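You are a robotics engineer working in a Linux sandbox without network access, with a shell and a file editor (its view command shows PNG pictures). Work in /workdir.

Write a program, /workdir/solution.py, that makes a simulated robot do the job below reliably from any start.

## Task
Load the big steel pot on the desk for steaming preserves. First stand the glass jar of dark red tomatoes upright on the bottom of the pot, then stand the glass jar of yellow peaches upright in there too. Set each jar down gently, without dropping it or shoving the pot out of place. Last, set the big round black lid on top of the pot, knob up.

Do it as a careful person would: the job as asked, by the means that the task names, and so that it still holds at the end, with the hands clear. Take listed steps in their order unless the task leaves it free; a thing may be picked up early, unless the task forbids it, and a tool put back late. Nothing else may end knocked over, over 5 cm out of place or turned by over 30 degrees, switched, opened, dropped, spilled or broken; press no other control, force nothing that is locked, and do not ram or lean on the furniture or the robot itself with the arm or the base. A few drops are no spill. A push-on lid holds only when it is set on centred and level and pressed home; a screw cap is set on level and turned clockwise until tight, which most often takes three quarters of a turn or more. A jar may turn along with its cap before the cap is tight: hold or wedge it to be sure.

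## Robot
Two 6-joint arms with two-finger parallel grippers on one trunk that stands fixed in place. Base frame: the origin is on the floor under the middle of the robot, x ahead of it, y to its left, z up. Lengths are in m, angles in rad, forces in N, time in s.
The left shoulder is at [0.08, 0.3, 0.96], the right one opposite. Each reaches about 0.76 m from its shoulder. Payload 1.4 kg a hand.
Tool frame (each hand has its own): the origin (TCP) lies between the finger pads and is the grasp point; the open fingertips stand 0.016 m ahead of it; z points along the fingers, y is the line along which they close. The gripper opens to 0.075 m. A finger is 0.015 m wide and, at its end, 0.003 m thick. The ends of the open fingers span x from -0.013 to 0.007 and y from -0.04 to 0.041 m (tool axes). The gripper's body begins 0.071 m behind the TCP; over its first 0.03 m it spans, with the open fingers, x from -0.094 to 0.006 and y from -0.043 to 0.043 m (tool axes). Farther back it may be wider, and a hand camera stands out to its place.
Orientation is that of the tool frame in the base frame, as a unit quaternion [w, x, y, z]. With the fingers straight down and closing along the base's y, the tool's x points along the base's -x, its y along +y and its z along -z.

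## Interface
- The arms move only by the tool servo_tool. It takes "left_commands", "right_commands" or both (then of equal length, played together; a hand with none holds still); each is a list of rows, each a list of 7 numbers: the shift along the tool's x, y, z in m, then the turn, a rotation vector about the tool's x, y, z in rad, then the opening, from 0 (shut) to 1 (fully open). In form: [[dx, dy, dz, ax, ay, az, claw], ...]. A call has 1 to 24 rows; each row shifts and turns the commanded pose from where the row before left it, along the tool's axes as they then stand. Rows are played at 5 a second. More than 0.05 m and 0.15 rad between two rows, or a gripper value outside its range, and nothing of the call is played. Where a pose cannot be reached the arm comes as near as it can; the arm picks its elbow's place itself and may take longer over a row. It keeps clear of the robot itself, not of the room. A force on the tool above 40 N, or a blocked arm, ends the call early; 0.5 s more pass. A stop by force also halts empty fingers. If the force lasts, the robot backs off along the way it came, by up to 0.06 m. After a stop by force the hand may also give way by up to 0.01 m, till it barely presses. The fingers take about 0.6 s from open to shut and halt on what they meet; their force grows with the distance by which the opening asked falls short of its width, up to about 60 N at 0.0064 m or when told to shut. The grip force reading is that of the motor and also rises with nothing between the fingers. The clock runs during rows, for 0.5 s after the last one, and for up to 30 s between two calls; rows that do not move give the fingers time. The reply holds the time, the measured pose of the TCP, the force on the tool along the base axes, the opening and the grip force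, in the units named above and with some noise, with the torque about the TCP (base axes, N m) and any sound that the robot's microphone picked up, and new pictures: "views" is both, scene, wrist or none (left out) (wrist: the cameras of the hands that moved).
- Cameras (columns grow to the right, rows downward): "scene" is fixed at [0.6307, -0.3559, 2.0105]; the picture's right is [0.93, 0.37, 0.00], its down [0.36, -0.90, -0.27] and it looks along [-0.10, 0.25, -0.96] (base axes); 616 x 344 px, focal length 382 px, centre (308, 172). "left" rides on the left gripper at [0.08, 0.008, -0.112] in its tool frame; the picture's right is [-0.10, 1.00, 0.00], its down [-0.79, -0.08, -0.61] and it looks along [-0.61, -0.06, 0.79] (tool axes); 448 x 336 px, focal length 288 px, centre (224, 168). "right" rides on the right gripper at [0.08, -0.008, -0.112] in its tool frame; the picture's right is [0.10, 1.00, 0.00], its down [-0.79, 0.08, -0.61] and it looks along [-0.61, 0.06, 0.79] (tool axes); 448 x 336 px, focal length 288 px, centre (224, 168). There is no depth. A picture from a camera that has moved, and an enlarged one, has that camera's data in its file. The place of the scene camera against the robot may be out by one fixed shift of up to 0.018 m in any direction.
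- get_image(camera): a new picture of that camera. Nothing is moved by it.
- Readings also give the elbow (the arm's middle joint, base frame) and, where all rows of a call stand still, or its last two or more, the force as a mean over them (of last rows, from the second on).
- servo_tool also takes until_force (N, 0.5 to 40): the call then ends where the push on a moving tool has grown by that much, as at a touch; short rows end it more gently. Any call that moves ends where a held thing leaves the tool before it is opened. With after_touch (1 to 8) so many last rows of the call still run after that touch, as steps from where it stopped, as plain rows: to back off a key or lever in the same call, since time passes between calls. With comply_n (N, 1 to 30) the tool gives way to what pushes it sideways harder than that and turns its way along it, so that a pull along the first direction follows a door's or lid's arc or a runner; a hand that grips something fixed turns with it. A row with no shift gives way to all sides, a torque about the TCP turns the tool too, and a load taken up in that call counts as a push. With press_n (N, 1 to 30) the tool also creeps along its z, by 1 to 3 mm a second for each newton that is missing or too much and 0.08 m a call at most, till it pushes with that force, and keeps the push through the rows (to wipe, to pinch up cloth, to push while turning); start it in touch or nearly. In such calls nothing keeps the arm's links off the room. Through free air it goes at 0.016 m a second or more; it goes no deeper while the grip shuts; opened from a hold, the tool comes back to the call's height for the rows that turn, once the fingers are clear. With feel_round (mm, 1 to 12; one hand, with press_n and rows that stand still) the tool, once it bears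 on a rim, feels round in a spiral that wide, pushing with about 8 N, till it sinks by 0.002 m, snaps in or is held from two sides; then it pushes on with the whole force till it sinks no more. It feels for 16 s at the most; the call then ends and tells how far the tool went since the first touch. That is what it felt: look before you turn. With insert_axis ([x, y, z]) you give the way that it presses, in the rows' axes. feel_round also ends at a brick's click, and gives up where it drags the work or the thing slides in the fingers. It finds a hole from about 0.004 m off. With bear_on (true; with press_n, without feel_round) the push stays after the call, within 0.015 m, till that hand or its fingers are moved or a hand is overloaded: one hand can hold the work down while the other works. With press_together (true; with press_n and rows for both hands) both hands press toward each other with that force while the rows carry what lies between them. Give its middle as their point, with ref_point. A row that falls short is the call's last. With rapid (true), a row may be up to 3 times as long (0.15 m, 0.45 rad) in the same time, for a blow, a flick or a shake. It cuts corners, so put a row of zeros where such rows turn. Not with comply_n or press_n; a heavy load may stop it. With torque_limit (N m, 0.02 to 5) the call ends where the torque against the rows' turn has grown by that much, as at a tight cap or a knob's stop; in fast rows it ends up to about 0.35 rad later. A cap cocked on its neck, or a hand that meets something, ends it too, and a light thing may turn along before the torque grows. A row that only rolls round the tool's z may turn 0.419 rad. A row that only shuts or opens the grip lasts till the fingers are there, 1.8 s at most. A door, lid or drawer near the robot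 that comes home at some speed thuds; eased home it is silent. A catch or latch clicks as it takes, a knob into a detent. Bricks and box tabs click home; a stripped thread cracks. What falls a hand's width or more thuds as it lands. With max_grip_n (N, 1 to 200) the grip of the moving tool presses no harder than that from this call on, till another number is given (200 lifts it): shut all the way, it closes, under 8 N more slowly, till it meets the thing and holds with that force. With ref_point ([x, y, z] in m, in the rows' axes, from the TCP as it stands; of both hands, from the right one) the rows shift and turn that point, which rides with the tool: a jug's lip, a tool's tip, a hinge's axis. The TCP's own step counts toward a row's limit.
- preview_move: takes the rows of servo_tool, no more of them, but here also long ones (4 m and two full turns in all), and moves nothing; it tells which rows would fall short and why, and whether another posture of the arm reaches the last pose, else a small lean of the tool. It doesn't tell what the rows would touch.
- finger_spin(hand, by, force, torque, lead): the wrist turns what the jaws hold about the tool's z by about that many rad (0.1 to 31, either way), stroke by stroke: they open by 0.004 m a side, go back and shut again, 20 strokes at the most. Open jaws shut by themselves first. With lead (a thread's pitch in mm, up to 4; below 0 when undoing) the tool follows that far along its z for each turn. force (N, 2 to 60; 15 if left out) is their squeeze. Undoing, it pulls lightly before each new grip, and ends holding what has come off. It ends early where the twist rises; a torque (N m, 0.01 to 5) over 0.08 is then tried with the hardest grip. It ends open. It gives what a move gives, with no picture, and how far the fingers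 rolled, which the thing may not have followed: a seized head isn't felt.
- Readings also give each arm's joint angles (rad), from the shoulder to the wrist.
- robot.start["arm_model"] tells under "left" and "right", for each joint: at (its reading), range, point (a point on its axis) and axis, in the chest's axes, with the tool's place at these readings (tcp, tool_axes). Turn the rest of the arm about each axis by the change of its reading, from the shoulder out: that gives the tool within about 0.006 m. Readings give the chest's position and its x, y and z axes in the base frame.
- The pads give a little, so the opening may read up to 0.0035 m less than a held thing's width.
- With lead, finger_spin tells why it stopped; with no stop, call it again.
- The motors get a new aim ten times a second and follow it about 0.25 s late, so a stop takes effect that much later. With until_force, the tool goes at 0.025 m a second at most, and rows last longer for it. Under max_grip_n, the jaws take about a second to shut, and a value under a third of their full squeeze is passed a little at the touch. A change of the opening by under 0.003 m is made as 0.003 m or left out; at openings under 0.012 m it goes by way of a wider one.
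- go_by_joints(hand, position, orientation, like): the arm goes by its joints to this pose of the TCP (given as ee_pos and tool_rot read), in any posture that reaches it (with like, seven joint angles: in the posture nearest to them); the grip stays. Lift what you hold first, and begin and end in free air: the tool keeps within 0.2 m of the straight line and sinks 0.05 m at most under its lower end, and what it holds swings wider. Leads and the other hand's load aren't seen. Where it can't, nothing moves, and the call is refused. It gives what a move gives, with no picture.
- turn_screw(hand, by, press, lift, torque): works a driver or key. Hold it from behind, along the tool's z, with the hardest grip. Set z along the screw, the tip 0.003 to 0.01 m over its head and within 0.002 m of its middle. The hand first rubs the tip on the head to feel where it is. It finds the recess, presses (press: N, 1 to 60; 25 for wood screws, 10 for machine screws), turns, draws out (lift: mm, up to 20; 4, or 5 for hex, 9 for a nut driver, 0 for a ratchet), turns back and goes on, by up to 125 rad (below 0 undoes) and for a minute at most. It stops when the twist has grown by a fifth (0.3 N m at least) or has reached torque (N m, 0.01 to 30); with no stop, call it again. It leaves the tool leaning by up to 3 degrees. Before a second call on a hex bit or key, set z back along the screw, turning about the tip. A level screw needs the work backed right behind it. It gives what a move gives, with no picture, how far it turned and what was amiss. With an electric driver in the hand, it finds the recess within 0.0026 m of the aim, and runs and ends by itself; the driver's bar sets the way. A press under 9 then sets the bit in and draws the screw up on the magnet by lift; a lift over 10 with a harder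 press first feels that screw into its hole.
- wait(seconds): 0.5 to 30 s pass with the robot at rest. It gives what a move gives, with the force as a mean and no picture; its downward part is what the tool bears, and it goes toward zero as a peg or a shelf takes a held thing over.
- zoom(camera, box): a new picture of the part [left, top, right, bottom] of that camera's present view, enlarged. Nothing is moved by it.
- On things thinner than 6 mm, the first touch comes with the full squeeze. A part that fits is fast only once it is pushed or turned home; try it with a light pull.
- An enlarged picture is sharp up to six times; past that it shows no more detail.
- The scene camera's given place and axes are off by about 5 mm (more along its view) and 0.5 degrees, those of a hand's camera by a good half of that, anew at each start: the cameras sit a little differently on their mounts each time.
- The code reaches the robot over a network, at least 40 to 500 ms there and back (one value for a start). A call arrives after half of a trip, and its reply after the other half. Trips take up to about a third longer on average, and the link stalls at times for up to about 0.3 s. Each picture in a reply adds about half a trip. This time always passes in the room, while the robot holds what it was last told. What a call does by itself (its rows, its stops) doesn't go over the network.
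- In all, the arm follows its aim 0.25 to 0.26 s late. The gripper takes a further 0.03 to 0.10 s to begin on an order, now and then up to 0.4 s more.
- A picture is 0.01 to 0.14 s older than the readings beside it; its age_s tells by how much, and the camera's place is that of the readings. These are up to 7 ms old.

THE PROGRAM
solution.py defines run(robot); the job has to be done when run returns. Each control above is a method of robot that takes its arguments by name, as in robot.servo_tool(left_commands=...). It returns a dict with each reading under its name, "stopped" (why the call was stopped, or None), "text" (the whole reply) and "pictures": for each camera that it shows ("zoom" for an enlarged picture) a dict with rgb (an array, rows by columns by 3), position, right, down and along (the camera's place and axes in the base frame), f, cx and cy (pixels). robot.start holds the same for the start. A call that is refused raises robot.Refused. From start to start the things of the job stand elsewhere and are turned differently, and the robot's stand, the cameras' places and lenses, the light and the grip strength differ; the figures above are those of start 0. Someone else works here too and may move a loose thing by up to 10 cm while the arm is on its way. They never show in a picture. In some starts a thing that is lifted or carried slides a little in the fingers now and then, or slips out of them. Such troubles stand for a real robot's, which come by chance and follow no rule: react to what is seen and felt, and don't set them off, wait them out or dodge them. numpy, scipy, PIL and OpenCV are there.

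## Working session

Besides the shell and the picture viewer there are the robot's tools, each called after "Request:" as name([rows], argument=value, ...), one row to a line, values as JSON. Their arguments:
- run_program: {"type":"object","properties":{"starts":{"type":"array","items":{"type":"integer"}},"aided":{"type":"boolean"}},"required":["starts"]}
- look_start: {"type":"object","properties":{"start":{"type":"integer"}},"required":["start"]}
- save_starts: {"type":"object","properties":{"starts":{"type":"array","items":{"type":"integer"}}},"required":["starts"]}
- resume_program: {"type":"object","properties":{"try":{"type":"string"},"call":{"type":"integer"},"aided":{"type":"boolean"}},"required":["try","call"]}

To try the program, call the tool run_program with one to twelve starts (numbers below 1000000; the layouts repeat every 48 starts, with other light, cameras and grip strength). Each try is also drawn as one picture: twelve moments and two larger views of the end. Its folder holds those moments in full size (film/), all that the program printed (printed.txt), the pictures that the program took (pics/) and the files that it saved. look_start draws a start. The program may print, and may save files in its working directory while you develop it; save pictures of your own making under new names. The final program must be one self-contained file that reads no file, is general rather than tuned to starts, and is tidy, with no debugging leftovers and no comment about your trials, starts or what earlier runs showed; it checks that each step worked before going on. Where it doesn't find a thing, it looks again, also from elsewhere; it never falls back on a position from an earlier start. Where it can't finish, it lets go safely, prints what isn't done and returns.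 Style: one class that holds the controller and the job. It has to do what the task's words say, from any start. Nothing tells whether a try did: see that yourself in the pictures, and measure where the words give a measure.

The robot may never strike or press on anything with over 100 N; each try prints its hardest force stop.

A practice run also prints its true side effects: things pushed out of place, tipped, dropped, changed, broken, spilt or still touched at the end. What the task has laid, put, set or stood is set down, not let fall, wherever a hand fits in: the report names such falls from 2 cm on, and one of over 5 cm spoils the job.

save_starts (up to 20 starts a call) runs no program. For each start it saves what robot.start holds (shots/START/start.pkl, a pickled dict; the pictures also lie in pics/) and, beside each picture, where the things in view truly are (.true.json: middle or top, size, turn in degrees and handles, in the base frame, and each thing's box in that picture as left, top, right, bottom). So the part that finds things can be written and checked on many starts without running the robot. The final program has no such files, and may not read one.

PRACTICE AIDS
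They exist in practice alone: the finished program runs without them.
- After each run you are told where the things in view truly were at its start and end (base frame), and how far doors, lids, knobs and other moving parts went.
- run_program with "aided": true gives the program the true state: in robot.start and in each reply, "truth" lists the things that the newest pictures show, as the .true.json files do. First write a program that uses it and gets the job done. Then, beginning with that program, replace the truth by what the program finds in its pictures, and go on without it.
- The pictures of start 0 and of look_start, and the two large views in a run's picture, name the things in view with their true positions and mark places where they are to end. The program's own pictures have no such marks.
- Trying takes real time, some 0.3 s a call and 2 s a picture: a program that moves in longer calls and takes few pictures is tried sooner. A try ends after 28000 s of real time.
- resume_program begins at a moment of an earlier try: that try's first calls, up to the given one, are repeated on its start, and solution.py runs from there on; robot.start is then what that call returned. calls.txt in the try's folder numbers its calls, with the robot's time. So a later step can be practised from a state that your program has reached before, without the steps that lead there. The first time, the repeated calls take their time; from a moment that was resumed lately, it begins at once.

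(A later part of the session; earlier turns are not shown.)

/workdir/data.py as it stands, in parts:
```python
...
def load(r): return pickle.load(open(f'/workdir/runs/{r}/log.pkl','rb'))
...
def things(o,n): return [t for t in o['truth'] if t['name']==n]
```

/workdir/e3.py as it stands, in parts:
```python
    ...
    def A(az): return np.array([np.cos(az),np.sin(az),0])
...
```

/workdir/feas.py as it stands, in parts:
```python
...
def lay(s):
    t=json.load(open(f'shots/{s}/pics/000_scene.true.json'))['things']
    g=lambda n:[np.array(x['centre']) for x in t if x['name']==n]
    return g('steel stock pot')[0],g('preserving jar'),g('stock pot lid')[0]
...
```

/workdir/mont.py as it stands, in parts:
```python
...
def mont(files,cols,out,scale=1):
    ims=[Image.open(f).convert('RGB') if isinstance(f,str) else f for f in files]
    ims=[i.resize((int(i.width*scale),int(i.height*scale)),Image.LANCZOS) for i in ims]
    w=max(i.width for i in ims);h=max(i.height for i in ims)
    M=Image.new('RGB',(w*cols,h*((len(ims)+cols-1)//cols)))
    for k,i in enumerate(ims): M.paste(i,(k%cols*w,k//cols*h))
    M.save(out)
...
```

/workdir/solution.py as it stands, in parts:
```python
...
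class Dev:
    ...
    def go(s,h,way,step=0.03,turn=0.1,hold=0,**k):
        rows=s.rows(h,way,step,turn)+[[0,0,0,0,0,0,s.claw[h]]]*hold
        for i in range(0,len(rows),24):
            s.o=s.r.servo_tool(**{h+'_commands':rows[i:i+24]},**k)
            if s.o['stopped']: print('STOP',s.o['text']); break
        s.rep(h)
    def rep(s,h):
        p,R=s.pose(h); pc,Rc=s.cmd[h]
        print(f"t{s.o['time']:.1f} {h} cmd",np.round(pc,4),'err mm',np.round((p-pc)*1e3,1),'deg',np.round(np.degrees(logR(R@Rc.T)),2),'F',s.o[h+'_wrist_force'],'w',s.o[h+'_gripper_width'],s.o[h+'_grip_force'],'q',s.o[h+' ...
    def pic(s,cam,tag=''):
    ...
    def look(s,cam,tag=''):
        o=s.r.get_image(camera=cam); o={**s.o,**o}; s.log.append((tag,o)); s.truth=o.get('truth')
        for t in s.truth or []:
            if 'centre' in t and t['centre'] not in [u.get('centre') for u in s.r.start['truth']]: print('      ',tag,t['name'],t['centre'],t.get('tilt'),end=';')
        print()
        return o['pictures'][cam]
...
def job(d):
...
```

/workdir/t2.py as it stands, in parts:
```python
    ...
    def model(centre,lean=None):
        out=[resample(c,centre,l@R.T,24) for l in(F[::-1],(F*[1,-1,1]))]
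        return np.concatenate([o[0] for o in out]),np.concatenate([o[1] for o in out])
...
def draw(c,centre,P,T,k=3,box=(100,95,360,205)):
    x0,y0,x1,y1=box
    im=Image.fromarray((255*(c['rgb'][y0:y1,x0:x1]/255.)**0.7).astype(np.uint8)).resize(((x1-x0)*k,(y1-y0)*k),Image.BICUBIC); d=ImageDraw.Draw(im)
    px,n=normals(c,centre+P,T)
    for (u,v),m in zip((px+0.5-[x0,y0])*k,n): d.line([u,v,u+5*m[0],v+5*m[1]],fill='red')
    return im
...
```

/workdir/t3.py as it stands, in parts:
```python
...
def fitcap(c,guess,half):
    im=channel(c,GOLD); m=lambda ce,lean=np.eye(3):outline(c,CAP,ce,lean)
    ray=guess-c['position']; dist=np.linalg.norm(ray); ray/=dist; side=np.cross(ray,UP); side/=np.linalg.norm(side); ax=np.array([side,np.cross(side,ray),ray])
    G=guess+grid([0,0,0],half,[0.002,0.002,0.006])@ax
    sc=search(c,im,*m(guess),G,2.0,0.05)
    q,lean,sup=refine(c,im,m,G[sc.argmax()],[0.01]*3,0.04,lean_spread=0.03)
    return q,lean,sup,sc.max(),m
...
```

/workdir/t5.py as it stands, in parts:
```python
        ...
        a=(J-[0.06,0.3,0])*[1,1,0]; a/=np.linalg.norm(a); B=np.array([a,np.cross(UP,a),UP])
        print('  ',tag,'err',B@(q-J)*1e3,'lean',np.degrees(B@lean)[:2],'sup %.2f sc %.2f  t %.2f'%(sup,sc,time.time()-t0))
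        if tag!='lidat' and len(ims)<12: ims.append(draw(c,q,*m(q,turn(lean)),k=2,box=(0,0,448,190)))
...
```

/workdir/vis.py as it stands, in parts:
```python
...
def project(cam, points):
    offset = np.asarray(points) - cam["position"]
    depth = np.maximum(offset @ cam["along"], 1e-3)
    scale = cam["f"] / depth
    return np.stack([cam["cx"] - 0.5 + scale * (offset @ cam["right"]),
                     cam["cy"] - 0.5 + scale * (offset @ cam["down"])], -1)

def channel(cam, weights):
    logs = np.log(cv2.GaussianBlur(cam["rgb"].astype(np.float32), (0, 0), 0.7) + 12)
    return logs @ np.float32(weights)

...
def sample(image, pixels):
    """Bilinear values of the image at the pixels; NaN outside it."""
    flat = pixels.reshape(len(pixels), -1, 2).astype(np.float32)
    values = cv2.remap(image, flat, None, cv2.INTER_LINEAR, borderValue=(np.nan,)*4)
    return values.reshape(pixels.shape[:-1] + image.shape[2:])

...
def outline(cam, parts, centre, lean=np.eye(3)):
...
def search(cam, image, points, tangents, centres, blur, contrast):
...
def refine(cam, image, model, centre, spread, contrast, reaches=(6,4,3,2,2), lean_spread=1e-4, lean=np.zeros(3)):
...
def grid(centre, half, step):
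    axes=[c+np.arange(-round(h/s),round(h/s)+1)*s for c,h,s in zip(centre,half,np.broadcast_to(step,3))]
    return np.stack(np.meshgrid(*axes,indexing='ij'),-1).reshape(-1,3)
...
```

View /tmp/m.png

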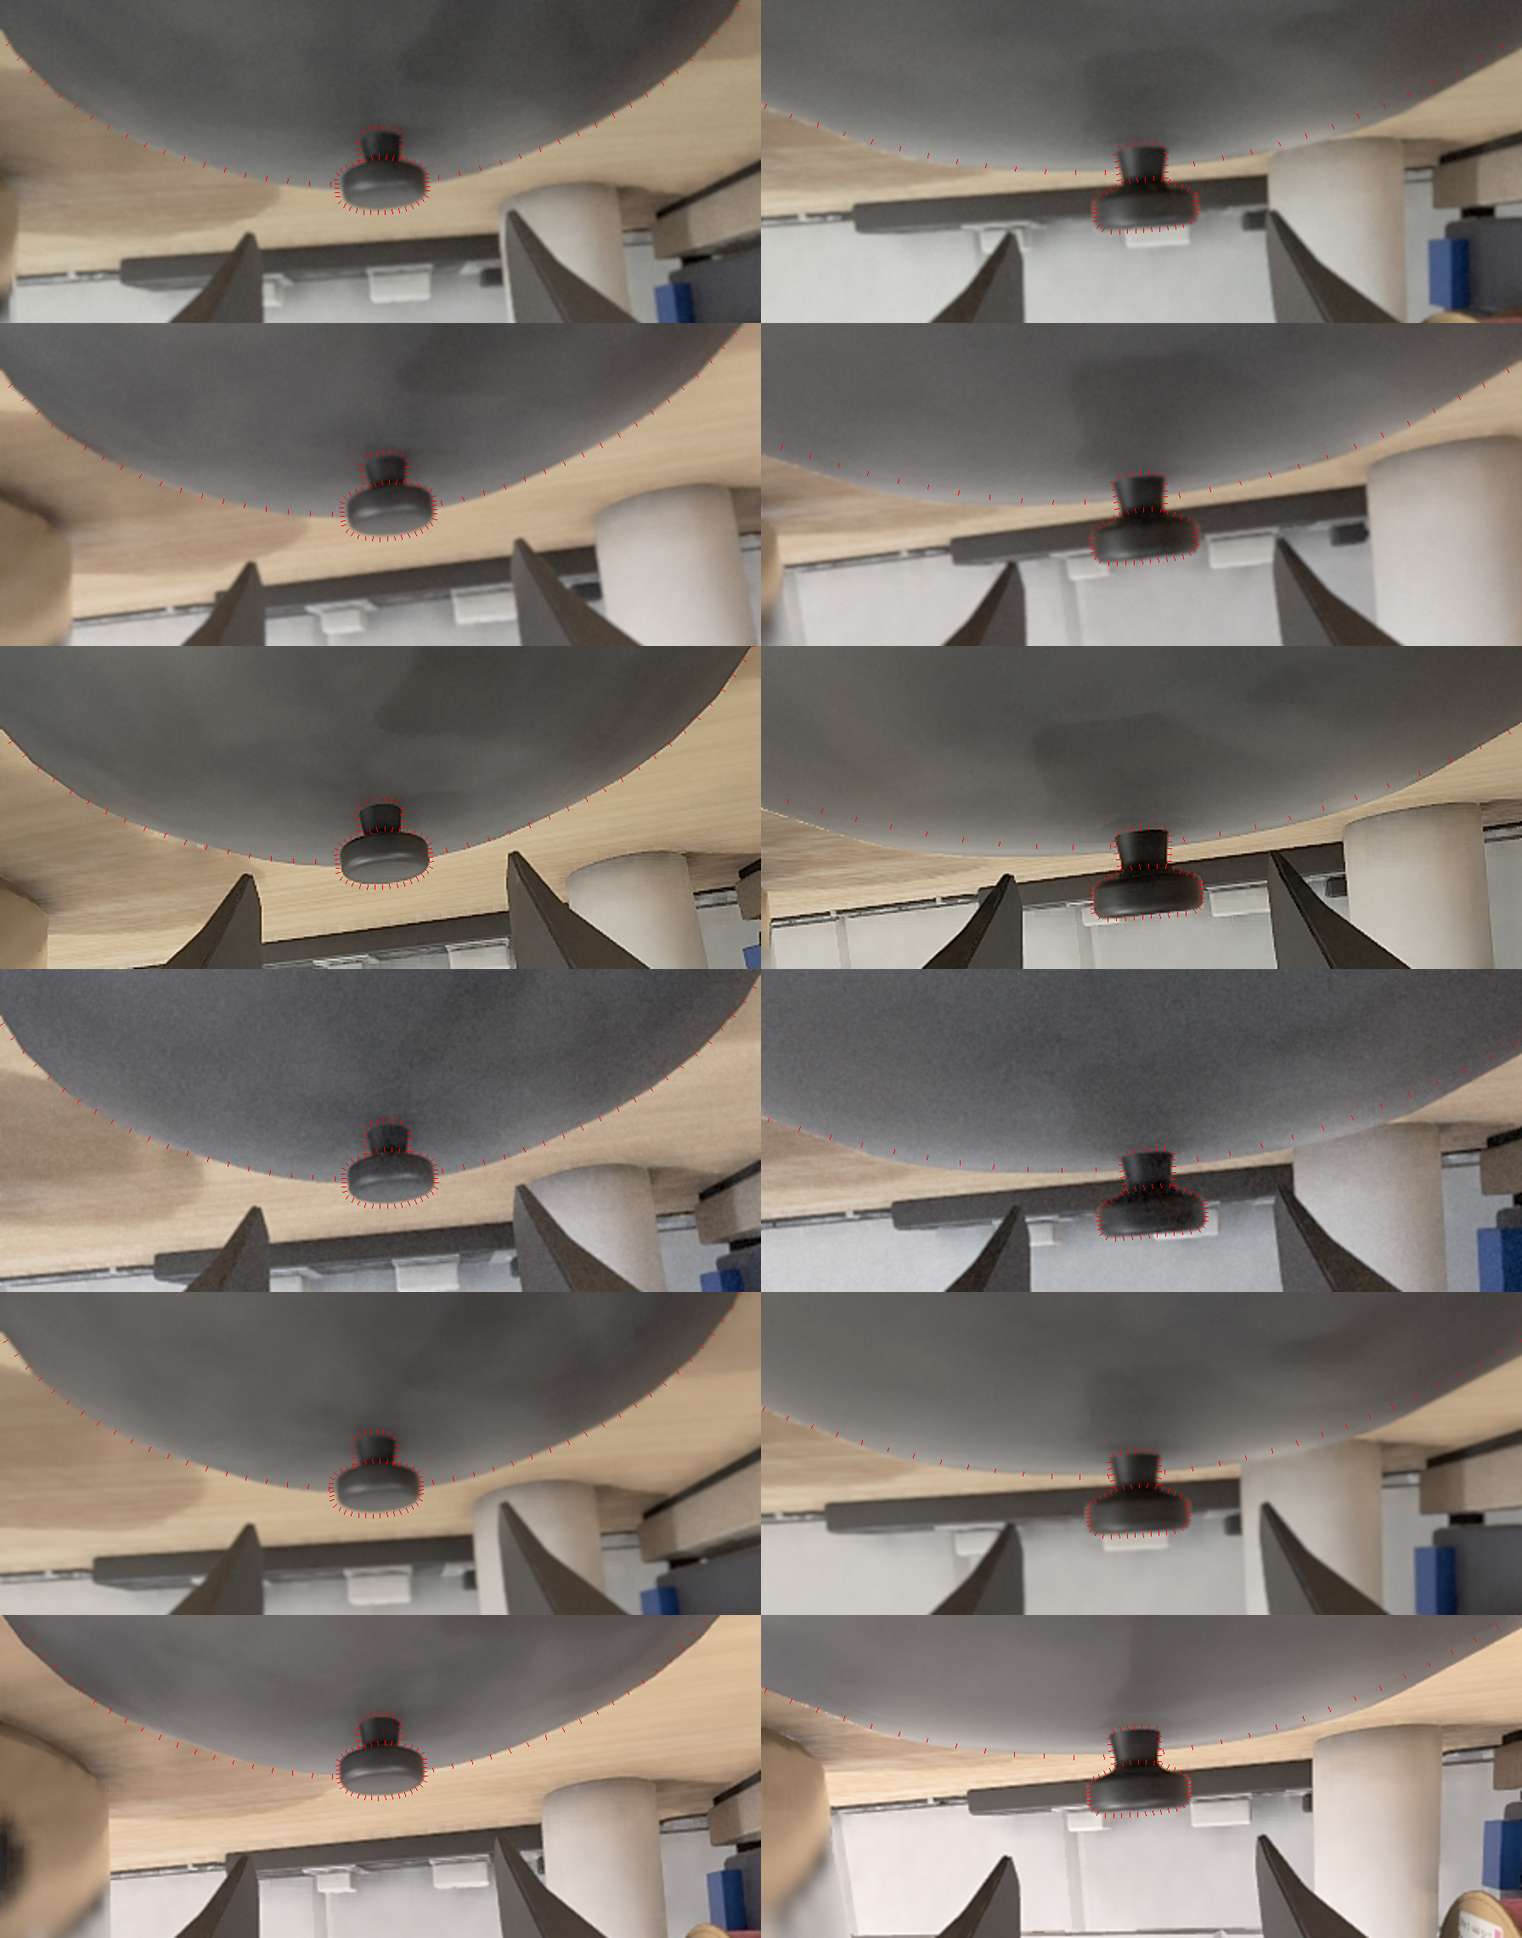

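```bash
cd /workdir && cat > t6.py <<'E'
from t5 import *
ims=[]
for r in RUNS:
    LL=load(r); L=dict(LL); st=L['start']; c=cam(L['scene'])
    C=np.array(things(st,'steel stock pot')[0]['centre'])+[0,0,0.11]; K=np.array(things(st,'stock pot lid')[0]['centre']); K[2]=0.757
    Js=[np.array(t['centre'])+[0,0,0.065] for t in things(st,'preserving jar')]
    def ring(c,R,n): return lambda ce,lean=np.eye(3):outline(c,[(n,[(0,R)])],ce,lean)
    def coarse(c,im,R,cen,half,con,n=48):
        G=grid(cen,half,0.004); sc=search(c,im,*ring(c,R,n)(cen),G,1.2,con); return G[sc.argmax()],sc.max()
    g,s0=coarse(c,channel(c,-WARM-0.5*LIGHT),0.145,np.array([0.57,-0.13,0.975]),[0.27,0.35,0],0.15)
    z=cam(L['zpot']); q,_,sup=refine(z,channel(z,-WARM),ring(z,0.146,96),g,[0.02]*3,0.08,(10,6,4,3,2,2))
    ims.append(draw(z,q,*ring(z,0.146,96)(q),k=1,box=(0,0,616,344)))
    ray=(q-c['position']); fix=-ray/ray[2]*(q[2]-0.975)
    print(r,'pot %.2f %.2f'%(s0,sup),(q-C)*1e3,'->',(q+fix-C)*1e3,end=' ')
    mv=lambda c:dict(c,position=c['position']+fix)
    c=mv(c); z=mv(cam(L['zlid']))
    g,s0=coarse(c,channel(c,-WARM-LIGHT),0.151,np.array([0.57,0.2,0.757]),[0.27,0.35,0],0.3)
    q,_,sup=refine(z,channel(z,-WARM-LIGHT),ring(z,0.151,96),g,[0.02]*3,0.2,(10,6,4,3,2,2)); print('lid %.2f %.2f'%(s0,sup),(q-K)*1e3,end=' ')
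    for J,(t,o) in zip(Js,LL[4:6]):
        F=lambda c:(channel(c,GOLD)+0.4*np.maximum(channel(c,LIGHT)-np.percentile(channel(c,LIGHT),70),0)).astype(np.float32)
        g,s0=coarse(c,F(c),0.035,J,[0.04,0.04,0],0.05,24); z=mv(cam(o))
        q,_,sup=refine(z,F(z),ring(z,0.035,48),g,[0.01,0.01,0.001],0.04,(10,6,4,3,2,2)); print('cap %.2f %.2f'%(s0,sup),(q-J)[:2]*1e3,end=' ')
    print()
ims.append(Image.fromarray(c['rgb']))
mont(ims[4:],3,'/tmp/m.png')
E
python3 t6.py
```

```text
010_start1 pot 0.67 0.75 [  9.  -10.8  -0.3] -> [  9.  -10.9   0. ] lid 0.72 0.95 [  9.5 -10.9  -1.5] cap 0.62 0.74 [  7.1 -12.3] cap 0.61 0.66 [  7.1 -12.3] 
010_start3 pot 0.73 0.71 [-7.9 -2.9 -1.4] -> [-8. -3.  0.] lid 0.71 0.95 [-10.1  -3.5  -4.1] cap 0.66 0.63 [-7.9 -6.6] cap 0.61 0.62 [-7.2 -6.1] 
010_start31 pot 0.72 0.76 [ 9.5 -0.2  5.7] -> [10.5  0.1  0. ] lid 0.74 0.96 [10.5  0.7  1.7] cap 0.70 0.67 [10.2 -0.6] cap 0.59 0.66 [10.2 -1.1] 
011_start6 pot 0.75 0.79 [-5.5  8.3 -0.7] -> [-5.6  8.3  0. ] lid 0.74 0.96 [-5.4  9.9  5.1] cap 0.73 0.69 [-8.5  8.1] cap 0.60 0.72 [-7.7  7.8] 
011_start10 pot 0.72 0.73 [ 9.6 -1.6  7.4] -> [10.7 -1.   0. ] lid 0.71 0.95 [12.1 -0.8 -1.6] cap 0.66 0.76 [ 9.9 -2.2] cap 0.59 0.62 [10.1 -2.8] 
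011_start13 pot 0.75 0.79 [  4.7 -14.1  10. ] -> [  4.8 -13.    0. ] lid 0.72 0.94 [  3.4 -13.7  -0.8] cap 0.68 0.73 [  4.2 -15. ] cap 0.61 0.67 [  4.8 -16.1] 
011_start19 pot 0.67 0.75 [-2.9 19.8 11.4] -> [-2.1 22.2  0. ] lid 0.74 0.83 [-2.8 26.1  6.3] cap 0.64 0.64 [-1.1 23.7] cap 0.61 0.64 [-2.5 23.2] 
011_start20 pot 0.75 0.79 [-10.4  -2.1   4.5] -> [-10.4  -2.1   0. ] lid 0.70 0.94 [-12.7  -2.1  -1.2] cap 0.74 0.77 [-13.2  -3.9] cap 0.67 0.70 [-12.1  -4. ] 
011_start24 pot 0.45 0.39 [35.6 29.2 -4. ] -> [27.2 23.   0. ] lid 0.52 0.43 [12.  17.4 13. ] cap 0.51 0.49 [-7.2  0.2] cap 0.50 0.50 [-12.3  -0.5] 
```

View /tmp/m.png

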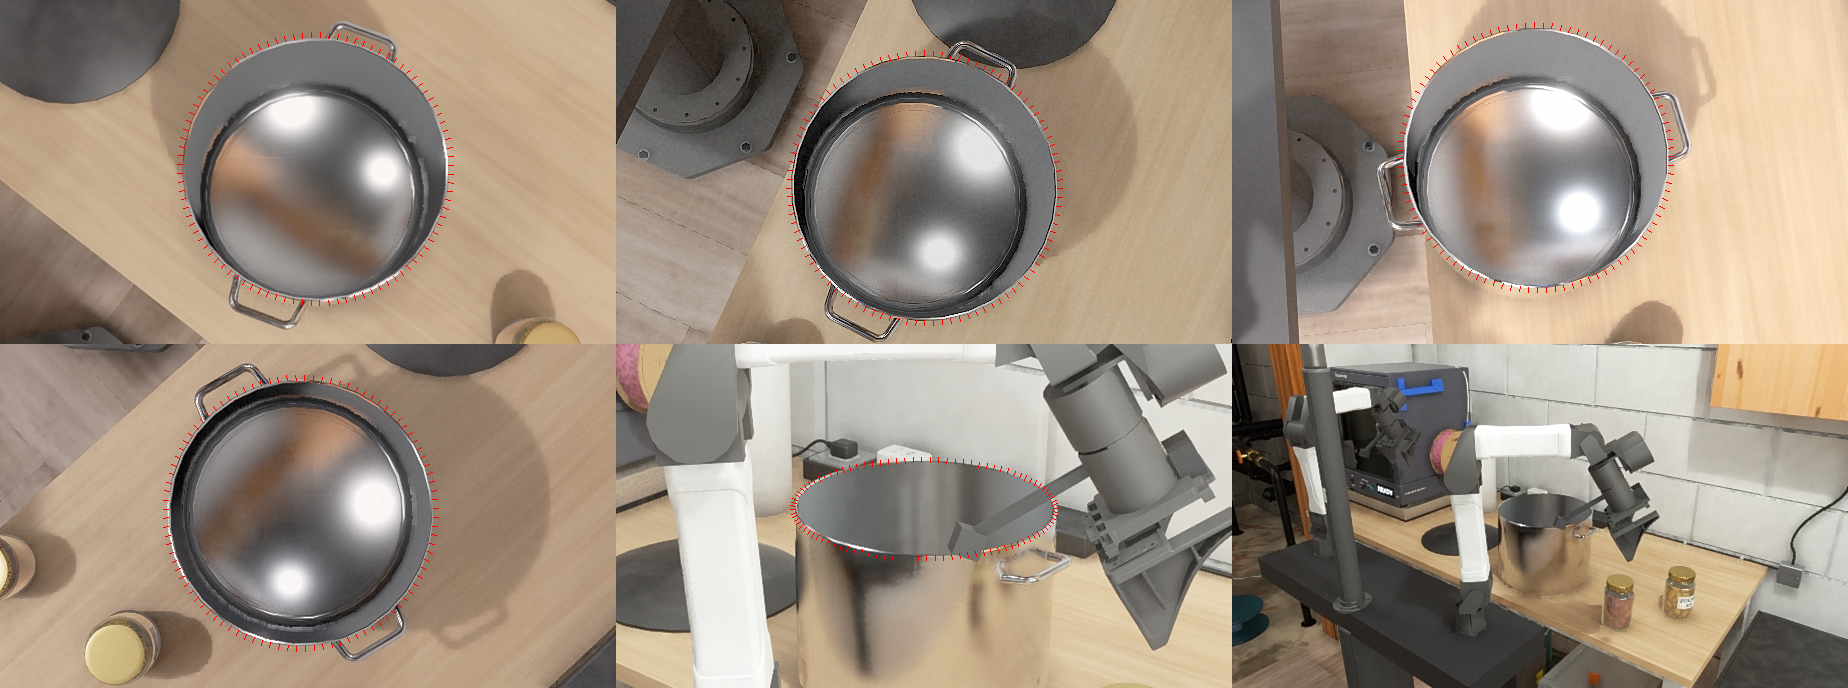

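```bash
cd /workdir && python3 - <<'E'
import sys; sys.argv=['x']
from t5 import *
import json
np.set_printoptions(precision=3)
P=[];A=[];dark=[]
for s in sorted(map(int,os.listdir('shots'))):
    st=pickle.load(open(f'shots/{s}/start.pkl','rb')); c=st['pictures']['scene']
    if s!=24: P.append(c['position'])
    A.append([*st['left_ee_pos'],*st['right_ee_pos'],st['left_joint angles'][0],st['right_joint angles'][0]])
    T=json.load(open(f'shots/{s}/pics/000_scene.true.json'))['things']
    g=lambda n:[np.array(x['centre']) for x in T if x['name']==n][0]
    L=channel(c,LIGHT); row=[]
    for ce in(g('stock pot lid')*[1,1,0]+[0,0,0.76],g('steel stock pot')+[0,0,0.11]):
        G=grid(ce,[0.12,0.12,0],0.01); G=G[np.linalg.norm(G-ce,axis=1)<0.12]
        v=sample(L,project(c,G)); ref=np.percentile(L,70); row+=list(np.nanpercentile(v,[50,85])-ref)
    dark.append(row)
print('cam',np.min(P,0),np.max(P,0)); print('start',np.min(A,0),np.max(A,0)); print(np.unique(np.round(np.array(A)[:,6:],1),axis=0))
print('lid p50 p85, pot p50 p85\n',np.percentile(dark,[0,5,50,95,100],axis=0))
for r in RUNS:
    L=dict(load(r)); out=[]
    for k,tag in((0,'jar0far'),(1,'jar1far')):
        o=L[tag]; c=cam(o); J0=np.array(things(L['start'],'preserving jar')[k]['centre'])+[0,0,0.065]
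        J=min((np.array(t['centre'])+[0,0,0.065] for t in things(o,'preserving jar')),key=lambda x:np.linalg.norm(x-J0))
        q=fitcap(c,J,[0.03]*3)[0]; gold=channel(c,GOLD)
        back=(c['position']-q)*[1,1,0]; back/=np.linalg.norm(back); side=np.cross(UP,back)
        G=q+grid([0.033,0,-0.08],[0,0.024,0.04],0.003)@np.array([back,side,UP])
        v=sample(gold,project(c,G))-np.percentile(gold,35); out.append(np.r_[np.nanpercentile(v,[15,50,85]),np.nanmean(v),np.isfinite(v).mean()])
    print(r,*out)
print(pickle.load(open('shots/0/start.pkl','rb'))['arm_model']['right'])
E
```

```text
cam [ 0.323 -0.525  1.884] [ 0.743 -0.116  2.301]
start [ 0.393  0.297  0.884  0.204 -0.623  0.881 -0.005 -1.042] [ 0.4    0.303  0.895  0.398 -0.299  0.892  0.007  0.005]
[[ 0.  -1. ]
 [ 0.  -0.9]
 [ 0.  -0.8]
 [-0.  -0.3]
 [ 0.   0. ]]
lid p50 p85, pot p50 p85
 [[-1.175 -1.066 -0.724 -0.518]
 [-1.145 -0.999 -0.667 -0.285]
 [-1.064 -0.852 -0.577 -0.126]
 [-0.949 -0.757 -0.463  0.041]
 [-0.924  0.17  -0.42   0.124]]
010_start1 [-0.095 -0.043 -0.007 -0.048  0.704] [0.045 0.062 0.091 0.067 0.673]
010_start3 [-0.064 -0.023  0.017 -0.022  0.423] [0.022 0.059 0.09  0.059 0.442]
010_start31 [-0.057 -0.014  0.026 -0.017  1.   ] [0.004 0.027 0.068 0.032 0.545]
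011_start6 [-0.066 -0.038  0.028 -0.029  0.366] [0.023 0.049 0.077 0.048 0.392]
011_start10 [-0.041  0.005  0.021 -0.007  0.682] [0.003 0.023 0.074 0.035 0.662]
011_start13 [-0.075 -0.052 -0.014 -0.048  0.678] [0.05  0.068 0.09  0.07  0.736]
011_start19 [-0.094 -0.054 -0.008 -0.054  0.582] [0.015 0.042 0.063 0.04  0.529]
011_start20 [-0.049 -0.     0.02  -0.013  0.501] [0.054 0.074 0.096 0.075 0.484]
011_start24 [-0.072 -0.036 -0.008 -0.039  0.466] [0.064 0.081 0.118 0.087 0.477]
{'at': [-0.79622, 0.46024, 0.0, 1.62351, 1.04126, 1.58144, -0.79395], 'range': [[-2.58309, 3.01942], [-1.53589, 2.05949], [0.0, 0.0], [0.03491, 3.05433], [-1.53589, 1.53589], [0.03491, 3.10669], [-2.05949, 2.05949]], 'point': [[0.06, -0.3, -0.0409], [0.074, -0.3143, 0.0], [0.074, -0.3143, 0.0], [0.156, -0.3981, 0.2365], [0.3259, -0.5717, 0.1686], [0.3544, -0.6008, 0.0952], [0.3269, -0.5733, 0.0593]], 'axis': [[0.0, 0.0, 1.0], [0.7147, 0.6994, 0.0], [0.0, 0.0, 0.0], [0.7147, 0.6994, 0.0], [0.7147, 0.6994, 0.0], [-0.6993, 0.7146, -0.0166], [0.004, -0.0193, -0.9998]], 'slides': [False, False, False, False, False, False, False], 'tcp': [0.2834, -0.5757, -0.0719], 'tool_axes': [[-1.0, 0.0024, -0.004], [0.0024, 0.9998, -0.0193], [0.004, -0.0193, -0.9998]]}
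```

```bash
cd /workdir && cat > main.py <<'E'
"""Stand a jar of tomatoes and a jar of peaches in a stock pot, then put the lid on.

The scene camera gives the layout, the hand cameras guide each grasp, and things
are set down by feel. A pose is [x, y, z, heading, tilt]: the grasp point, the
compass direction of the fingers and their angle from straight down.
"""
from types import SimpleNamespace

import cv2
import numpy as np
from scipy.spatial.transform import Rotation

UP = np.array([0.0, 0.0, 1.0])

# The arms: joints are swivel, shoulder, elbow, wrist pitch, wrist yaw and roll.
BASE = {"left": np.array([0.06, 0.3, 0.96]), "right": np.array([0.06, -0.3, 0.96])}
SHOULDER, UPPER_ARM, FOREARM, WRIST, HAND, GRASP_OFFSET = 0.02, 0.26404, 0.25225, 0.074, 0.1663, 0.044
ELBOW_OFFSET = 0.2402
STRETCH = 0.512
WRIST_LIMITS = np.array([1.38, 1.5, 2.0])
STIFFNESS = np.array([80.0, 80.0, 80.0, 10.0, 10.0, 10.0])
FRICTION = np.array([0.003, 0.011, 0.012, 0.010, 0.004, 0.004])
PARK_BEARING = {"left": 0.5, "right": -1.0}
SWEEP_BEARINGS = {"left": (0.2, -0.3, -0.7), "right": (-0.7, -0.2, 0.3)}

# The hand in its tool frame: spheres (x, y, z, radius) round it, and the edge of an open finger.
HAND_SPHERES = np.array(
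    [(0.087, 0.0, -0.121, 0.026)]
    + [(x, 0.0, -0.123, 0.015) for x in (0.02, 0.05)]
    + [(-0.044, 0.0, z, 0.031) for z in (-0.1, -0.135, -0.17)]
    + [(x, y, -0.064, 0.011) for x in (0.0, -0.05, -0.095) for y in (-0.057, 0.057)]
    + [(0.0, y, z, 0.008) for z in (-0.03, 0.008) for y in (-0.04, 0.04)])
FINGER_EDGE = np.array([(0.0048, 0.0445, -0.0066), (0.0048, 0.0395, 0.0144), (0.0048, 0.0375, 0.0144),
                        (-0.0052, 0.0375, 0.0144), (-0.0207, 0.0375, -0.0016)])

# Weights on the logarithms of red, green and blue. Their edges do not depend on the colour cast.
LIGHT = np.array([1.0, 1.0, 1.0]) / 3
WARM = np.array([1.0, 0.0, -1.0])
GOLD = np.array([-0.5, 1.0, -0.5])

# The things. Each is known by its grasp point (the pot: the middle of its rim), which is
# `height` over its foot. `parts` are its convex pieces, each a number of outline points and
# circles (height, radius). `colour` makes it brighter than its surroundings by `contrast` or more.
DESK = 0.755
POT = SimpleNamespace(
    height=0.22, radius=0.146, floor=0.004, handle_reach=0.18,
    parts=[(96, [(0.0, 0.146)])], colour=-WARM - 0.2 * LIGHT, contrast=0.09)
JAR = SimpleNamespace(
    height=0.125, radius=0.041, top=0.005, width=0.069, weight=7.5, tilt=0.96,
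    parts=[(64, [(0.005, 0.034), (0.004, 0.035), (-0.0115, 0.035)])], colour=GOLD, contrast=0.04)
LID = SimpleNamespace(
    height=0.059, radius=0.151, top=-0.024, width=0.038, weight=4.2, tilt=1.02,
    parts=[(40, [(0.006, 0.0165), (0.004, 0.0193), (-0.005, 0.0195), (-0.0105, 0.0085)]),
           (24, [(-0.0105, 0.0083), (-0.024, 0.0094)]),
           (120, [(-0.024 - 0.032 * (r / 0.151) ** 2, r) for r in np.linspace(0.01, 0.151, 12)] + [(-0.059, 0.151)])],
    colour=-LIGHT - 0.5 * WARM, contrast=0.12)
FINGERS = SimpleNamespace(colour=-LIGHT, contrast=0.2)
RIM = DESK + POT.height
TRAVEL = RIM + 0.12
LOOK_TILT = 0.79
LID_TOLERANCE = 0.008


# ---------------------------------------------------------------- geometry

def level(bearing):
    """Horizontal unit vectors in these compass directions."""
    return np.stack([np.cos(bearing), np.sin(bearing), np.zeros_like(bearing)], -1)


def bearing_of(vector):
    return np.arctan2(vector[..., 1], vector[..., 0])


def apart(a, b):
    """Horizontal distance."""
    return np.hypot(a[..., 0] - b[..., 0], a[..., 1] - b[..., 1])


def grid(centre, reach, step, axes=np.eye(3)):
    counts = np.round(np.divide(reach, step))
    steps = np.stack(np.meshgrid(*[np.arange(-n, n + 1) for n in counts], indexing="ij"), -1)
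    return centre + (steps.reshape(-1, 3) * step) @ axes


def pose_at(point, heading, tilt):
    return np.stack(np.broadcast_arrays(point[..., 0], point[..., 1], point[..., 2], heading, tilt), -1)


def offset(pose, back=0.0, up=0.0, height=None, tilt=None):
    """The pose drawn back against its heading and raised, or put at another height or tilt."""
    moved = pose.copy()
    moved[..., :3] += up * UP - back * level(pose[..., 3])
    moved[..., 2] = moved[..., 2] if height is None else height
    moved[..., 4] = moved[..., 4] if tilt is None else tilt
    return moved


def between(hand, start, end, shares):
    """Poses on the way from start to end, which curves round the arm's swivel axis."""
    ends = [np.concatenate([np.stack([apart(pose, BASE[hand]), bearing_of(pose[..., :3] - BASE[hand])], -1),
                            pose[..., 2:]], -1)[..., None, :] for pose in (start, end)]
    polar = ends[0] + (ends[1] - ends[0]) * np.asarray(shares)[:, None]
    flat = BASE[hand] + polar[..., :1] * level(polar[..., 1])
    return np.concatenate([flat[..., :2], polar[..., 2:]], -1)


def tool_axes(pose):
    ahead, tilt = level(pose[..., 3]), pose[..., 4:]
    z = ahead * np.sin(tilt) - UP * np.cos(tilt)
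    x = -ahead * np.cos(tilt) - UP * np.sin(tilt)
    return np.stack([x, np.cross(z, x), z], -1)


def inverse(hand, point, axes, stretch=STRETCH):
    """Joint angles for a tool frame, drawn in towards the robot if it is out of reach."""
    x, y, z = axes[..., 0], axes[..., 1], axes[..., 2]
    wrist = point - HAND * z - GRASP_OFFSET * x - BASE[hand]
    swivel = bearing_of(wrist)
    ahead = level(swivel)
    pitch = np.arctan2((z * ahead).sum(-1), z[..., 2]) % (2 * np.pi)
    rise = wrist[..., 2] - WRIST * np.cos(pitch)
    run = (wrist * ahead).sum(-1) - SHOULDER - WRIST * np.sin(pitch)
    run = np.minimum(run, np.sqrt(np.maximum(stretch ** 2 - rise ** 2, 0)))
    cosine = (run ** 2 + rise ** 2 - UPPER_ARM ** 2 - FOREARM ** 2) / (2 * UPPER_ARM * FOREARM)
    bend = np.arccos(np.clip(cosine, -1, 1))
    shoulder = np.arctan2(run, rise) - np.arctan2(FOREARM * np.sin(bend), UPPER_ARM + FOREARM * np.cos(bend))
    yaw = np.arcsin(np.clip((z * np.cross(UP, ahead)).sum(-1), -1, 1))
    under = ahead * np.cos(pitch)[..., None] - UP * np.sin(pitch)[..., None]
    roll = np.arctan2(-(y * under).sum(-1), (x * under).sum(-1))
    elbow = bend + ELBOW_OFFSET
    return np.stack([swivel, shoulder, elbow, pitch - shoulder - elbow, yaw, roll], -1)


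def forward(hand, joints):
    """The tool frame, spheres round the forearm and wrist, and each joint's lever for a hanging load."""
    ahead = level(joints[..., 0])
    side = np.cross(UP, ahead)
    angles = np.cumsum(joints[..., 1:4], -1)[..., None] - [[0], [ELBOW_OFFSET], [0]]
    upper, fore, link = np.moveaxis(ahead[..., None, :] * np.sin(angles) + UP * np.cos(angles), -2, 0)
    under = np.cross(side, link)
    shoulder = BASE[hand] + SHOULDER * ahead
    elbow = shoulder + UPPER_ARM * upper
    wrist = elbow + FOREARM * fore
    knuckle = wrist + WRIST * link
    z = link * np.cos(joints[..., 4:5]) + side * np.sin(joints[..., 4:5])
    x = under * np.cos(joints[..., 5:]) + np.cross(z, under) * np.sin(joints[..., 5:])
    point = knuckle + HAND * z + GRASP_OFFSET * x
    hinges = [(UP, shoulder), (side, shoulder), (side, elbow), (side, wrist), (-under, knuckle), (z, knuckle)]
    return SimpleNamespace(
        point=point, axes=np.stack([x, np.cross(z, x), z], -1),
        spheres=np.stack([knuckle - 0.055 * under, knuckle - 0.037 * link]
                         + [wrist - back * fore for back in (0, 0.05, 0.1, 0.15)], -2),
        levers=np.stack([np.cross(axis, point - pivot)[..., 2] for axis, pivot in hinges], -1))


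def posture(hand, pose):
    return inverse(hand, pose[..., :3], tool_axes(pose))


def reached(hand, pose):
    """The pose that the arm takes for this one: the same unless it is out of reach."""
    return pose_at(forward(hand, posture(hand, pose)).point, pose[..., 3], pose[..., 4])


def clearance(hand, waypoints, solids, load=None):
    """Least distance of arm and load from the solids, for each of a batch of routes.

    A solid is an upright tube: (middle, inner radius, outer radius, bottom, top).
    """
    poses = np.concatenate([between(hand, a, b, np.linspace(0, 1, 7)) for a, b in zip(waypoints, waypoints[1:])], -2)
    joints = posture(hand, poses)
    arm = forward(hand, joints)
    in_hand = arm.point[..., None, :] + HAND_SPHERES[:, :3] @ np.swapaxes(arm.axes, -1, -2)
    bodies = [(in_hand, 0.0, 0.0, 0.0, HAND_SPHERES[:, 3]), (arm.spheres, 0.0, 0.0, 0.0, 0.042)]
    if load:
        bodies.append((arm.point[..., None, :], load.radius, load.height, load.top, 0.0))
    least = 0.03 + 0.3 * (WRIST_LIMITS - np.abs(joints[..., 3:])).min((-1, -2))
    for middle, inner, outer, bottom, top in solids:
        for centres, radius, below, above, rounding in bodies:
            out = apart(centres, middle[..., None, None, :])
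            across = np.maximum(out - outer, inner - out) - radius
            upright = np.maximum(centres[..., 2] - below - top, bottom - centres[..., 2] - above)
            gap = np.hypot(np.maximum(across, 0), np.maximum(upright, 0)) + np.minimum(np.maximum(across, upright), 0)
            least = np.minimum(least, (gap - rounding).min((-1, -2)))
    return least


# ---------------------------------------------------------------- vision

def project(cam, points):
    rays = points - cam["position"]
    scale = cam["f"] / np.maximum(rays @ cam["along"], 1e-3)
    return np.stack([cam["cx"] - 0.5 + scale * (rays @ cam["right"]),
                     cam["cy"] - 0.5 + scale * (rays @ cam["down"])], -1)


def channel(cam, colour):
    return np.log(cv2.GaussianBlur(cam["rgb"].astype(np.float32), (0, 0), 0.7) + 12) @ np.float32(colour)


def sample(image, pixels):
    """The image's values at these pixels; NaN outside it."""
    rows = pixels.reshape(len(pixels), -1, 2).astype(np.float32)
    values = cv2.remap(image, rows, None, cv2.INTER_LINEAR, borderValue=(np.nan,) * 4)
    return values.reshape(pixels.shape[:-1] + image.shape[2:])


def spread_along(cam, centre, line, count):
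    """Points and tangents along a line round the centre, shared fairly between its width and height."""
    pixels = project(cam, centre + line)
    arc = np.r_[0, np.cumsum(np.linalg.norm(np.diff(pixels, axis=0) / (np.ptp(pixels, axis=0) + 1), axis=1))]
    marks = (np.arange(count) + 0.5) * arc[-1] / count
    points, ahead, behind = (np.stack([np.interp(marks + step, arc, column) for column in line.T], 1)
                             for step in (0, 0.01, -0.01))
    return np.stack([points, ahead - behind])


def outline(cam, parts, centre, lean=np.eye(3)):
    """Points and tangents of a round thing's silhouette, relative to its centre."""
    ring = level(np.linspace(0, 2 * np.pi, 72, endpoint=False))
    hulls, pieces = [], []
    for count, circles in parts:
        cloud = np.concatenate([radius * ring + height * UP for height, radius in circles]) @ lean.T
        pixels = project(cam, centre + cloud).astype(np.float32)
        order = cv2.convexHull(pixels, returnPoints=False).ravel()
        piece = spread_along(cam, centre, cloud[np.r_[order, order[0]]], count)
        shown = [all(cv2.pointPolygonTest(hull, pixel, True) < -1 for hull in hulls)
                 for pixel in project(cam, centre + piece[0]).tolist()]
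        pieces.append(piece[:, shown])
        hulls.append(pixels[order])
    return np.concatenate(pieces, 1)


def pixels_and_normals(cam, points, tangents):
    pixels = project(cam, points)
    along = project(cam, points + tangents) - pixels
    return pixels, along[..., ::-1] * [1, -1] / (np.linalg.norm(along, axis=-1, keepdims=True) + 1e-9)


def edge_scores(cam, image, contrast, shape, centres, blur):
    """How well the outline, put at each centre, follows edges that are bright on the inside."""
    smooth = cv2.GaussianBlur(image, (0, 0), blur)
    slope = np.stack([cv2.Sobel(smooth, -1, 1, 0), cv2.Sobel(smooth, -1, 0, 1)], -1) * (-2.5 * blur / 8)
    field = slope / (np.linalg.norm(slope, axis=-1, keepdims=True) + 1.5 * contrast)
    scores = []
    for batch in np.array_split(centres, len(centres) // 3000 + 1):
        pixels, normals = pixels_and_normals(cam, batch[:, None] + shape[0], shape[1])
        scores.append(np.nan_to_num(sample(field, pixels) * normals).sum(-1).mean(-1))
    return np.concatenate(scores)


def fit(cam, image, contrast, model, guess, across, along, lean=1e-4):
    """Find an outline within `across` and `along` the line of sight from the guess.

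    Returns its centre and the share of the outline that lies on edges.
    """
    distance = np.linalg.norm(guess - cam["position"])
    ray = (guess - cam["position"]) / distance
    side = np.cross(cam["down"], ray) / np.linalg.norm(np.cross(cam["down"], ray))
    axes, reach = np.array([side, np.cross(ray, side), ray]), np.array([across, across, along])
    centres = grid(guess, reach, np.array([2.5, 2.5, 7.5]) * distance / cam["f"], axes)
    start = np.r_[centres[edge_scores(cam, image, contrast, model(guess), centres, 2.0).argmax()], 0, 0, 0]
    prior = np.diag(1 / np.r_[1, 1, 1, lean, lean, 1e-4] ** 2)
    prior[:3, :3] = axes.T @ np.diag(16 / reach ** 2) @ axes
    state = start
    for width in (6, 4, 3, 2, 2):
        points, tangents = model(state[:3], Rotation.from_rotvec(state[3:]).as_matrix())
        pixels, normals = pixels_and_normals(cam, state[:3] + points, tangents)
        steps = np.arange(-width - 1.5, width + 1.6, 0.25)
        profiles = sample(image, pixels[:, None] + steps[:, None] * normals[:, None])
        seen = np.isfinite(profiles).all(1)
        drops = np.nan_to_num(profiles[:, :-12] - profiles[:, 12:])
        sharpness = np.nan_to_num(profiles[:, 3:-9] - profiles[:, 9:-3]) + 0.3 * drops
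        best = np.argmax(sharpness * (1 - 0.3 * (steps[6:-6] / width) ** 2), 1)
        gaps, strength = steps[6 + best], np.maximum(drops[np.arange(len(best)), best], 0) * seen
        trust = strength ** 2 / (strength ** 2 + contrast ** 2)
        motions = list(np.eye(3)) + [np.cross(axis, points) for axis in np.eye(3)]
        jacobian = np.stack([((project(cam, state[:3] + points + 1e-4 * motion) - pixels) * normals).sum(1) / 1e-4
                             for motion in motions], 1)
        change = np.zeros(6)
        for _ in range(6):
            misses = gaps - jacobian @ change
            weighted = jacobian.T * trust / (1 + (misses / (0.35 * width)) ** 2) ** 2
            change = np.linalg.solve(weighted @ jacobian + prior, weighted @ gaps + prior @ (start - state))
        state = state + change
    return state[:3], (trust * (np.abs(misses) < 1.2)).sum() / max(seen.sum(), 0.4 * len(seen))


# ---------------------------------------------------------------- the robot at work

class PotLoader:
    """Moves the arms, finds the things and does the job. A step that fails raises RuntimeError.

    Places of things are kept as the scene camera gives them; `shift` turns them into
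    the places at which each arm reads them.
    """

    def __init__(self, robot):
        self.robot = robot
        self.reading = robot.start
        self.aim = {hand: self.pose(hand) for hand in BASE}
        self.command = {hand: self.joints(hand) for hand in BASE}
        self.opening = {hand: 1.0 for hand in BASE}
        self.shift = {hand: np.zeros(3) for hand in BASE}
        self.mount = {hand: (0.5, np.zeros(3)) for hand in BASE}
        self.way_out = {hand: [] for hand in BASE}
        self.held = None
        self.pot = None
        self.lid = None
        self.jars = []
        self.loaded = []

    # ------------------------------------------------------------ the job

    def run(self):
        steps = [("the jar of tomatoes is not in the pot", lambda: self.load_jar("tomatoes")),
                 ("the jar of peaches is not in the pot", lambda: self.load_jar("peaches")),
                 ("the lid is not on the pot", self.cover_pot)]
        while steps and self.persist(steps[0][1]):
            steps.pop(0)
        if steps:
            self.persist(self.clear_hands)
        print("Not done: " + "; ".join(text for text, _ in steps) + "." if steps else "Done.")

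    def persist(self, step, tries=6):
        """Do a step with both hands free and parked, starting afresh whenever it fails."""
        for _ in range(tries):
            try:
                self.clear_hands()
                step()
                return True
            except (RuntimeError, self.robot.Refused) as trouble:
                print(f"Trouble: {trouble}.")
        return False

    def clear_hands(self):
        if self.held:
            self.put_back()
        for hand in BASE:
            self.park(hand)

    def load_jar(self, contents):
        hand = "right"
        self.look_for("the pot", self.see_pot)
        point = self.find_jar(hand, contents)
        self.take(hand, JAR, point)
        spot = self.carry_over_pot(hand)
        self.set_down(hand, spot)
        place = self.pose(hand)[:3]
        self.loaded.append(place - self.shift[hand] - self.pot)
        self.move(hand, offset(self.aim[hand], up=0.035), pace=0.012)
        point, support = self.sight(self.hand_view(hand), JAR, place, 0.015, 0.015)
        if support < 0.25:
            print(f"The jar of {contents} is in the pot, but cannot be seen to stand upright.")
        self.park(hand)

    def find_jar(self, hand, contents):
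        """Bring the hand before the jar with these contents. Returns its grasp point as the arm reads it."""
        others = []
        while True:
            self.look_for(f"the jar of {contents}", lambda cam: self.see_jars(cam, others))
            jar = min((jar for jar in self.jars if all(apart(jar, other) > 0.04 for other in others)),
                      key=lambda jar: apart(jar, BASE[hand]))
            cam, point = self.approach(hand, JAR, jar)
            if self.contents(cam, point) == contents:
                return point
            others.append(jar)
            self.park(hand)

    def carry_over_pot(self, hand):
        """Carry the jar to a free spot over the pot's bottom. Returns the pose in which it will stand."""
        for _ in range(4):
            self.pot_moved()
            spot = self.plan_spot(hand)
            self.move(hand, offset(spot, height=self.aim[hand][2]), pace=0.022)
            if not self.pot_moved():
                return spot
        raise RuntimeError("the pot does not stay in its place")

    def cover_pot(self):
        for _ in range(5):
            self.look_for("the lid", self.see_lid)
            if self.lid_on_pot():
                self.pot_moved(self.lid)
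                if apart(self.lid, self.pot) < LID_TOLERANCE:
                    return
            else:
                self.look_for("the pot", self.see_pot)
            hand, stopover = self.plan_lid()
            _, point = self.approach(hand, LID, self.lid)
            self.take(hand, LID, point, high=stopover is None and not self.lid_on_pot())
            if stopover is None:
                self.set_lid_on_pot(hand)
            else:
                spot = self.lid_pose(hand, stopover)
                self.move(hand, offset(spot, up=0.04), pace=0.02)
                self.set_down(hand, spot)
            self.leave(hand, self.aim[hand])
            self.park(hand)
        raise RuntimeError("the lid does not come to lie in the middle of the pot")

    def set_lid_on_pot(self, hand):
        """Set the held lid on the rim, as near to the pot's middle as this arm reaches."""
        if not self.lid_on_pot():
            self.pot_moved()
        for _ in range(4):
            middle = self.pot + LID.height * UP
            spot = self.lid_pose(hand, middle)
            if apart(spot, middle + self.shift[hand]) > 0.115:
                raise RuntimeError("the pot is out of this arm's reach")
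            self.move(hand, offset(spot, up=0.035), pace=0.022)
            seen = self.closer_look(LID, self.pose(hand)[:3] - self.shift[hand] - 0.006 * UP)
            if seen is None:
                break
            error = (self.pose(hand)[:3] - self.shift[hand] - seen) * [1, 1, 0]
            self.shift[hand] += error
            if not self.pot_moved(seen) and np.linalg.norm(error) < 0.003:
                break
        self.set_down(hand, self.lid_pose(hand, self.pot + LID.height * UP))

    def lid_on_pot(self):
        return self.lid is not None and self.lid[2] > RIM

    # ------------------------------------------------------------ planning

    def solids(self, hand, without=None):
        """The things as upright tubes, as this arm reads them."""
        things = [(self.pot, POT.radius - 0.004, POT.radius, DESK, RIM),
                  (self.pot, POT.radius, POT.handle_reach, RIM - 0.05, RIM - 0.02)]
        jars = self.jars + [self.pot + place for place in self.loaded]
        things += [(jar, -1, JAR.radius - 0.004, DESK, jar[2] + JAR.top) for jar in jars]
        if self.lid is not None:
            things.append((self.lid, -1, LID.radius, self.lid[2] - LID.height, self.lid[2] + LID.top))
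        shift = self.shift[hand]
        return [(middle + shift, inner, outer, bottom + shift[2], top + shift[2])
                for middle, inner, outer, bottom, top in things if middle is not without]

    def way_in(self, grasp):
        """Poses from the travel height down to a grasp: over, far look and near look."""
        far = offset(grasp, back=0.08, up=0.05, tilt=LOOK_TILT)
        return [offset(far, height=np.maximum(far[..., 2], TRAVEL)), far, offset(grasp, back=0.032, up=0.01)]

    def plan_grasp(self, hand, thing, place):
        """The grasp pose with most room for the hand. Returns it with that room, or -1 if out of reach."""
        point = place + self.shift[hand]
        turns = np.linspace(-1.3, 1.3, 53)
        grasps = pose_at(point, bearing_of(point - BASE[hand]) + turns, thing.tilt)
        room = clearance(hand, self.way_in(grasps) + [grasps], self.solids(hand, without=place))
        room[apart(reached(hand, offset(grasps, back=-0.006)), offset(grasps, back=-0.006)) > 0.001] = -1
        best = np.argmax(np.minimum(room, 0.045) - 0.012 * np.abs(turns))
        return grasps[best], room[best]

    def plan_lift(self, hand, thing, grasp, place, height):
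        """Poses that lift a thing to this height, drifting away from whatever it might brush."""
        drifts = grid(np.zeros(3), [0.05, 0.05, 0], 0.0125)
        aside = offset(pose_at(grasp[:3] + drifts, grasp[3], grasp[4]), up=0.04)
        route = [np.broadcast_to(offset(grasp, up=0.02), aside.shape), aside, offset(aside, height=height)]
        room = clearance(hand, route[1:], self.solids(hand, without=place), thing)
        best = np.argmax(np.minimum(room, 0.035) - 0.2 * np.linalg.norm(drifts, axis=1))
        return [poses[best] for poses in route]

    def plan_spot(self, hand):
        """Where and how to stand the held jar in the pot, leaving room for the other beside it."""
        middle = self.pot + self.shift[hand]
        bearing = bearing_of(middle - BASE[hand])
        centre, reach = ([0.02, 0, 0], [0.06, 0.07, 1.1]) if self.loaded else ([0.02, 0.054, 0], [0.06, 0, 1.1])
        out, aside, turn = grid(np.array(centre), reach, [0.01, 0.01, 0.1]).T
        points = middle + (POT.floor + JAR.height - POT.height) * UP + np.outer(out, level(bearing))
        sideways = np.outer(aside, level(bearing + np.pi / 2))
        spots = pose_at(points + sideways, bearing + turn, JAR.tilt)
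        solids = self.solids(hand)
        if not self.loaded:
            solids.append((points - sideways, -1, JAR.radius - 0.004, DESK, points[0, 2] + JAR.top))
        midway = offset(spots, height=middle[2] + 0.03)
        room = clearance(hand, [offset(spots, height=self.aim[hand][2]), midway, spots], solids, JAR)
        room[apart(reached(hand, spots), spots) > 0.001] = -1
        best = np.argmax(np.minimum(room, 0.035) - 0.004 * np.abs(turn))
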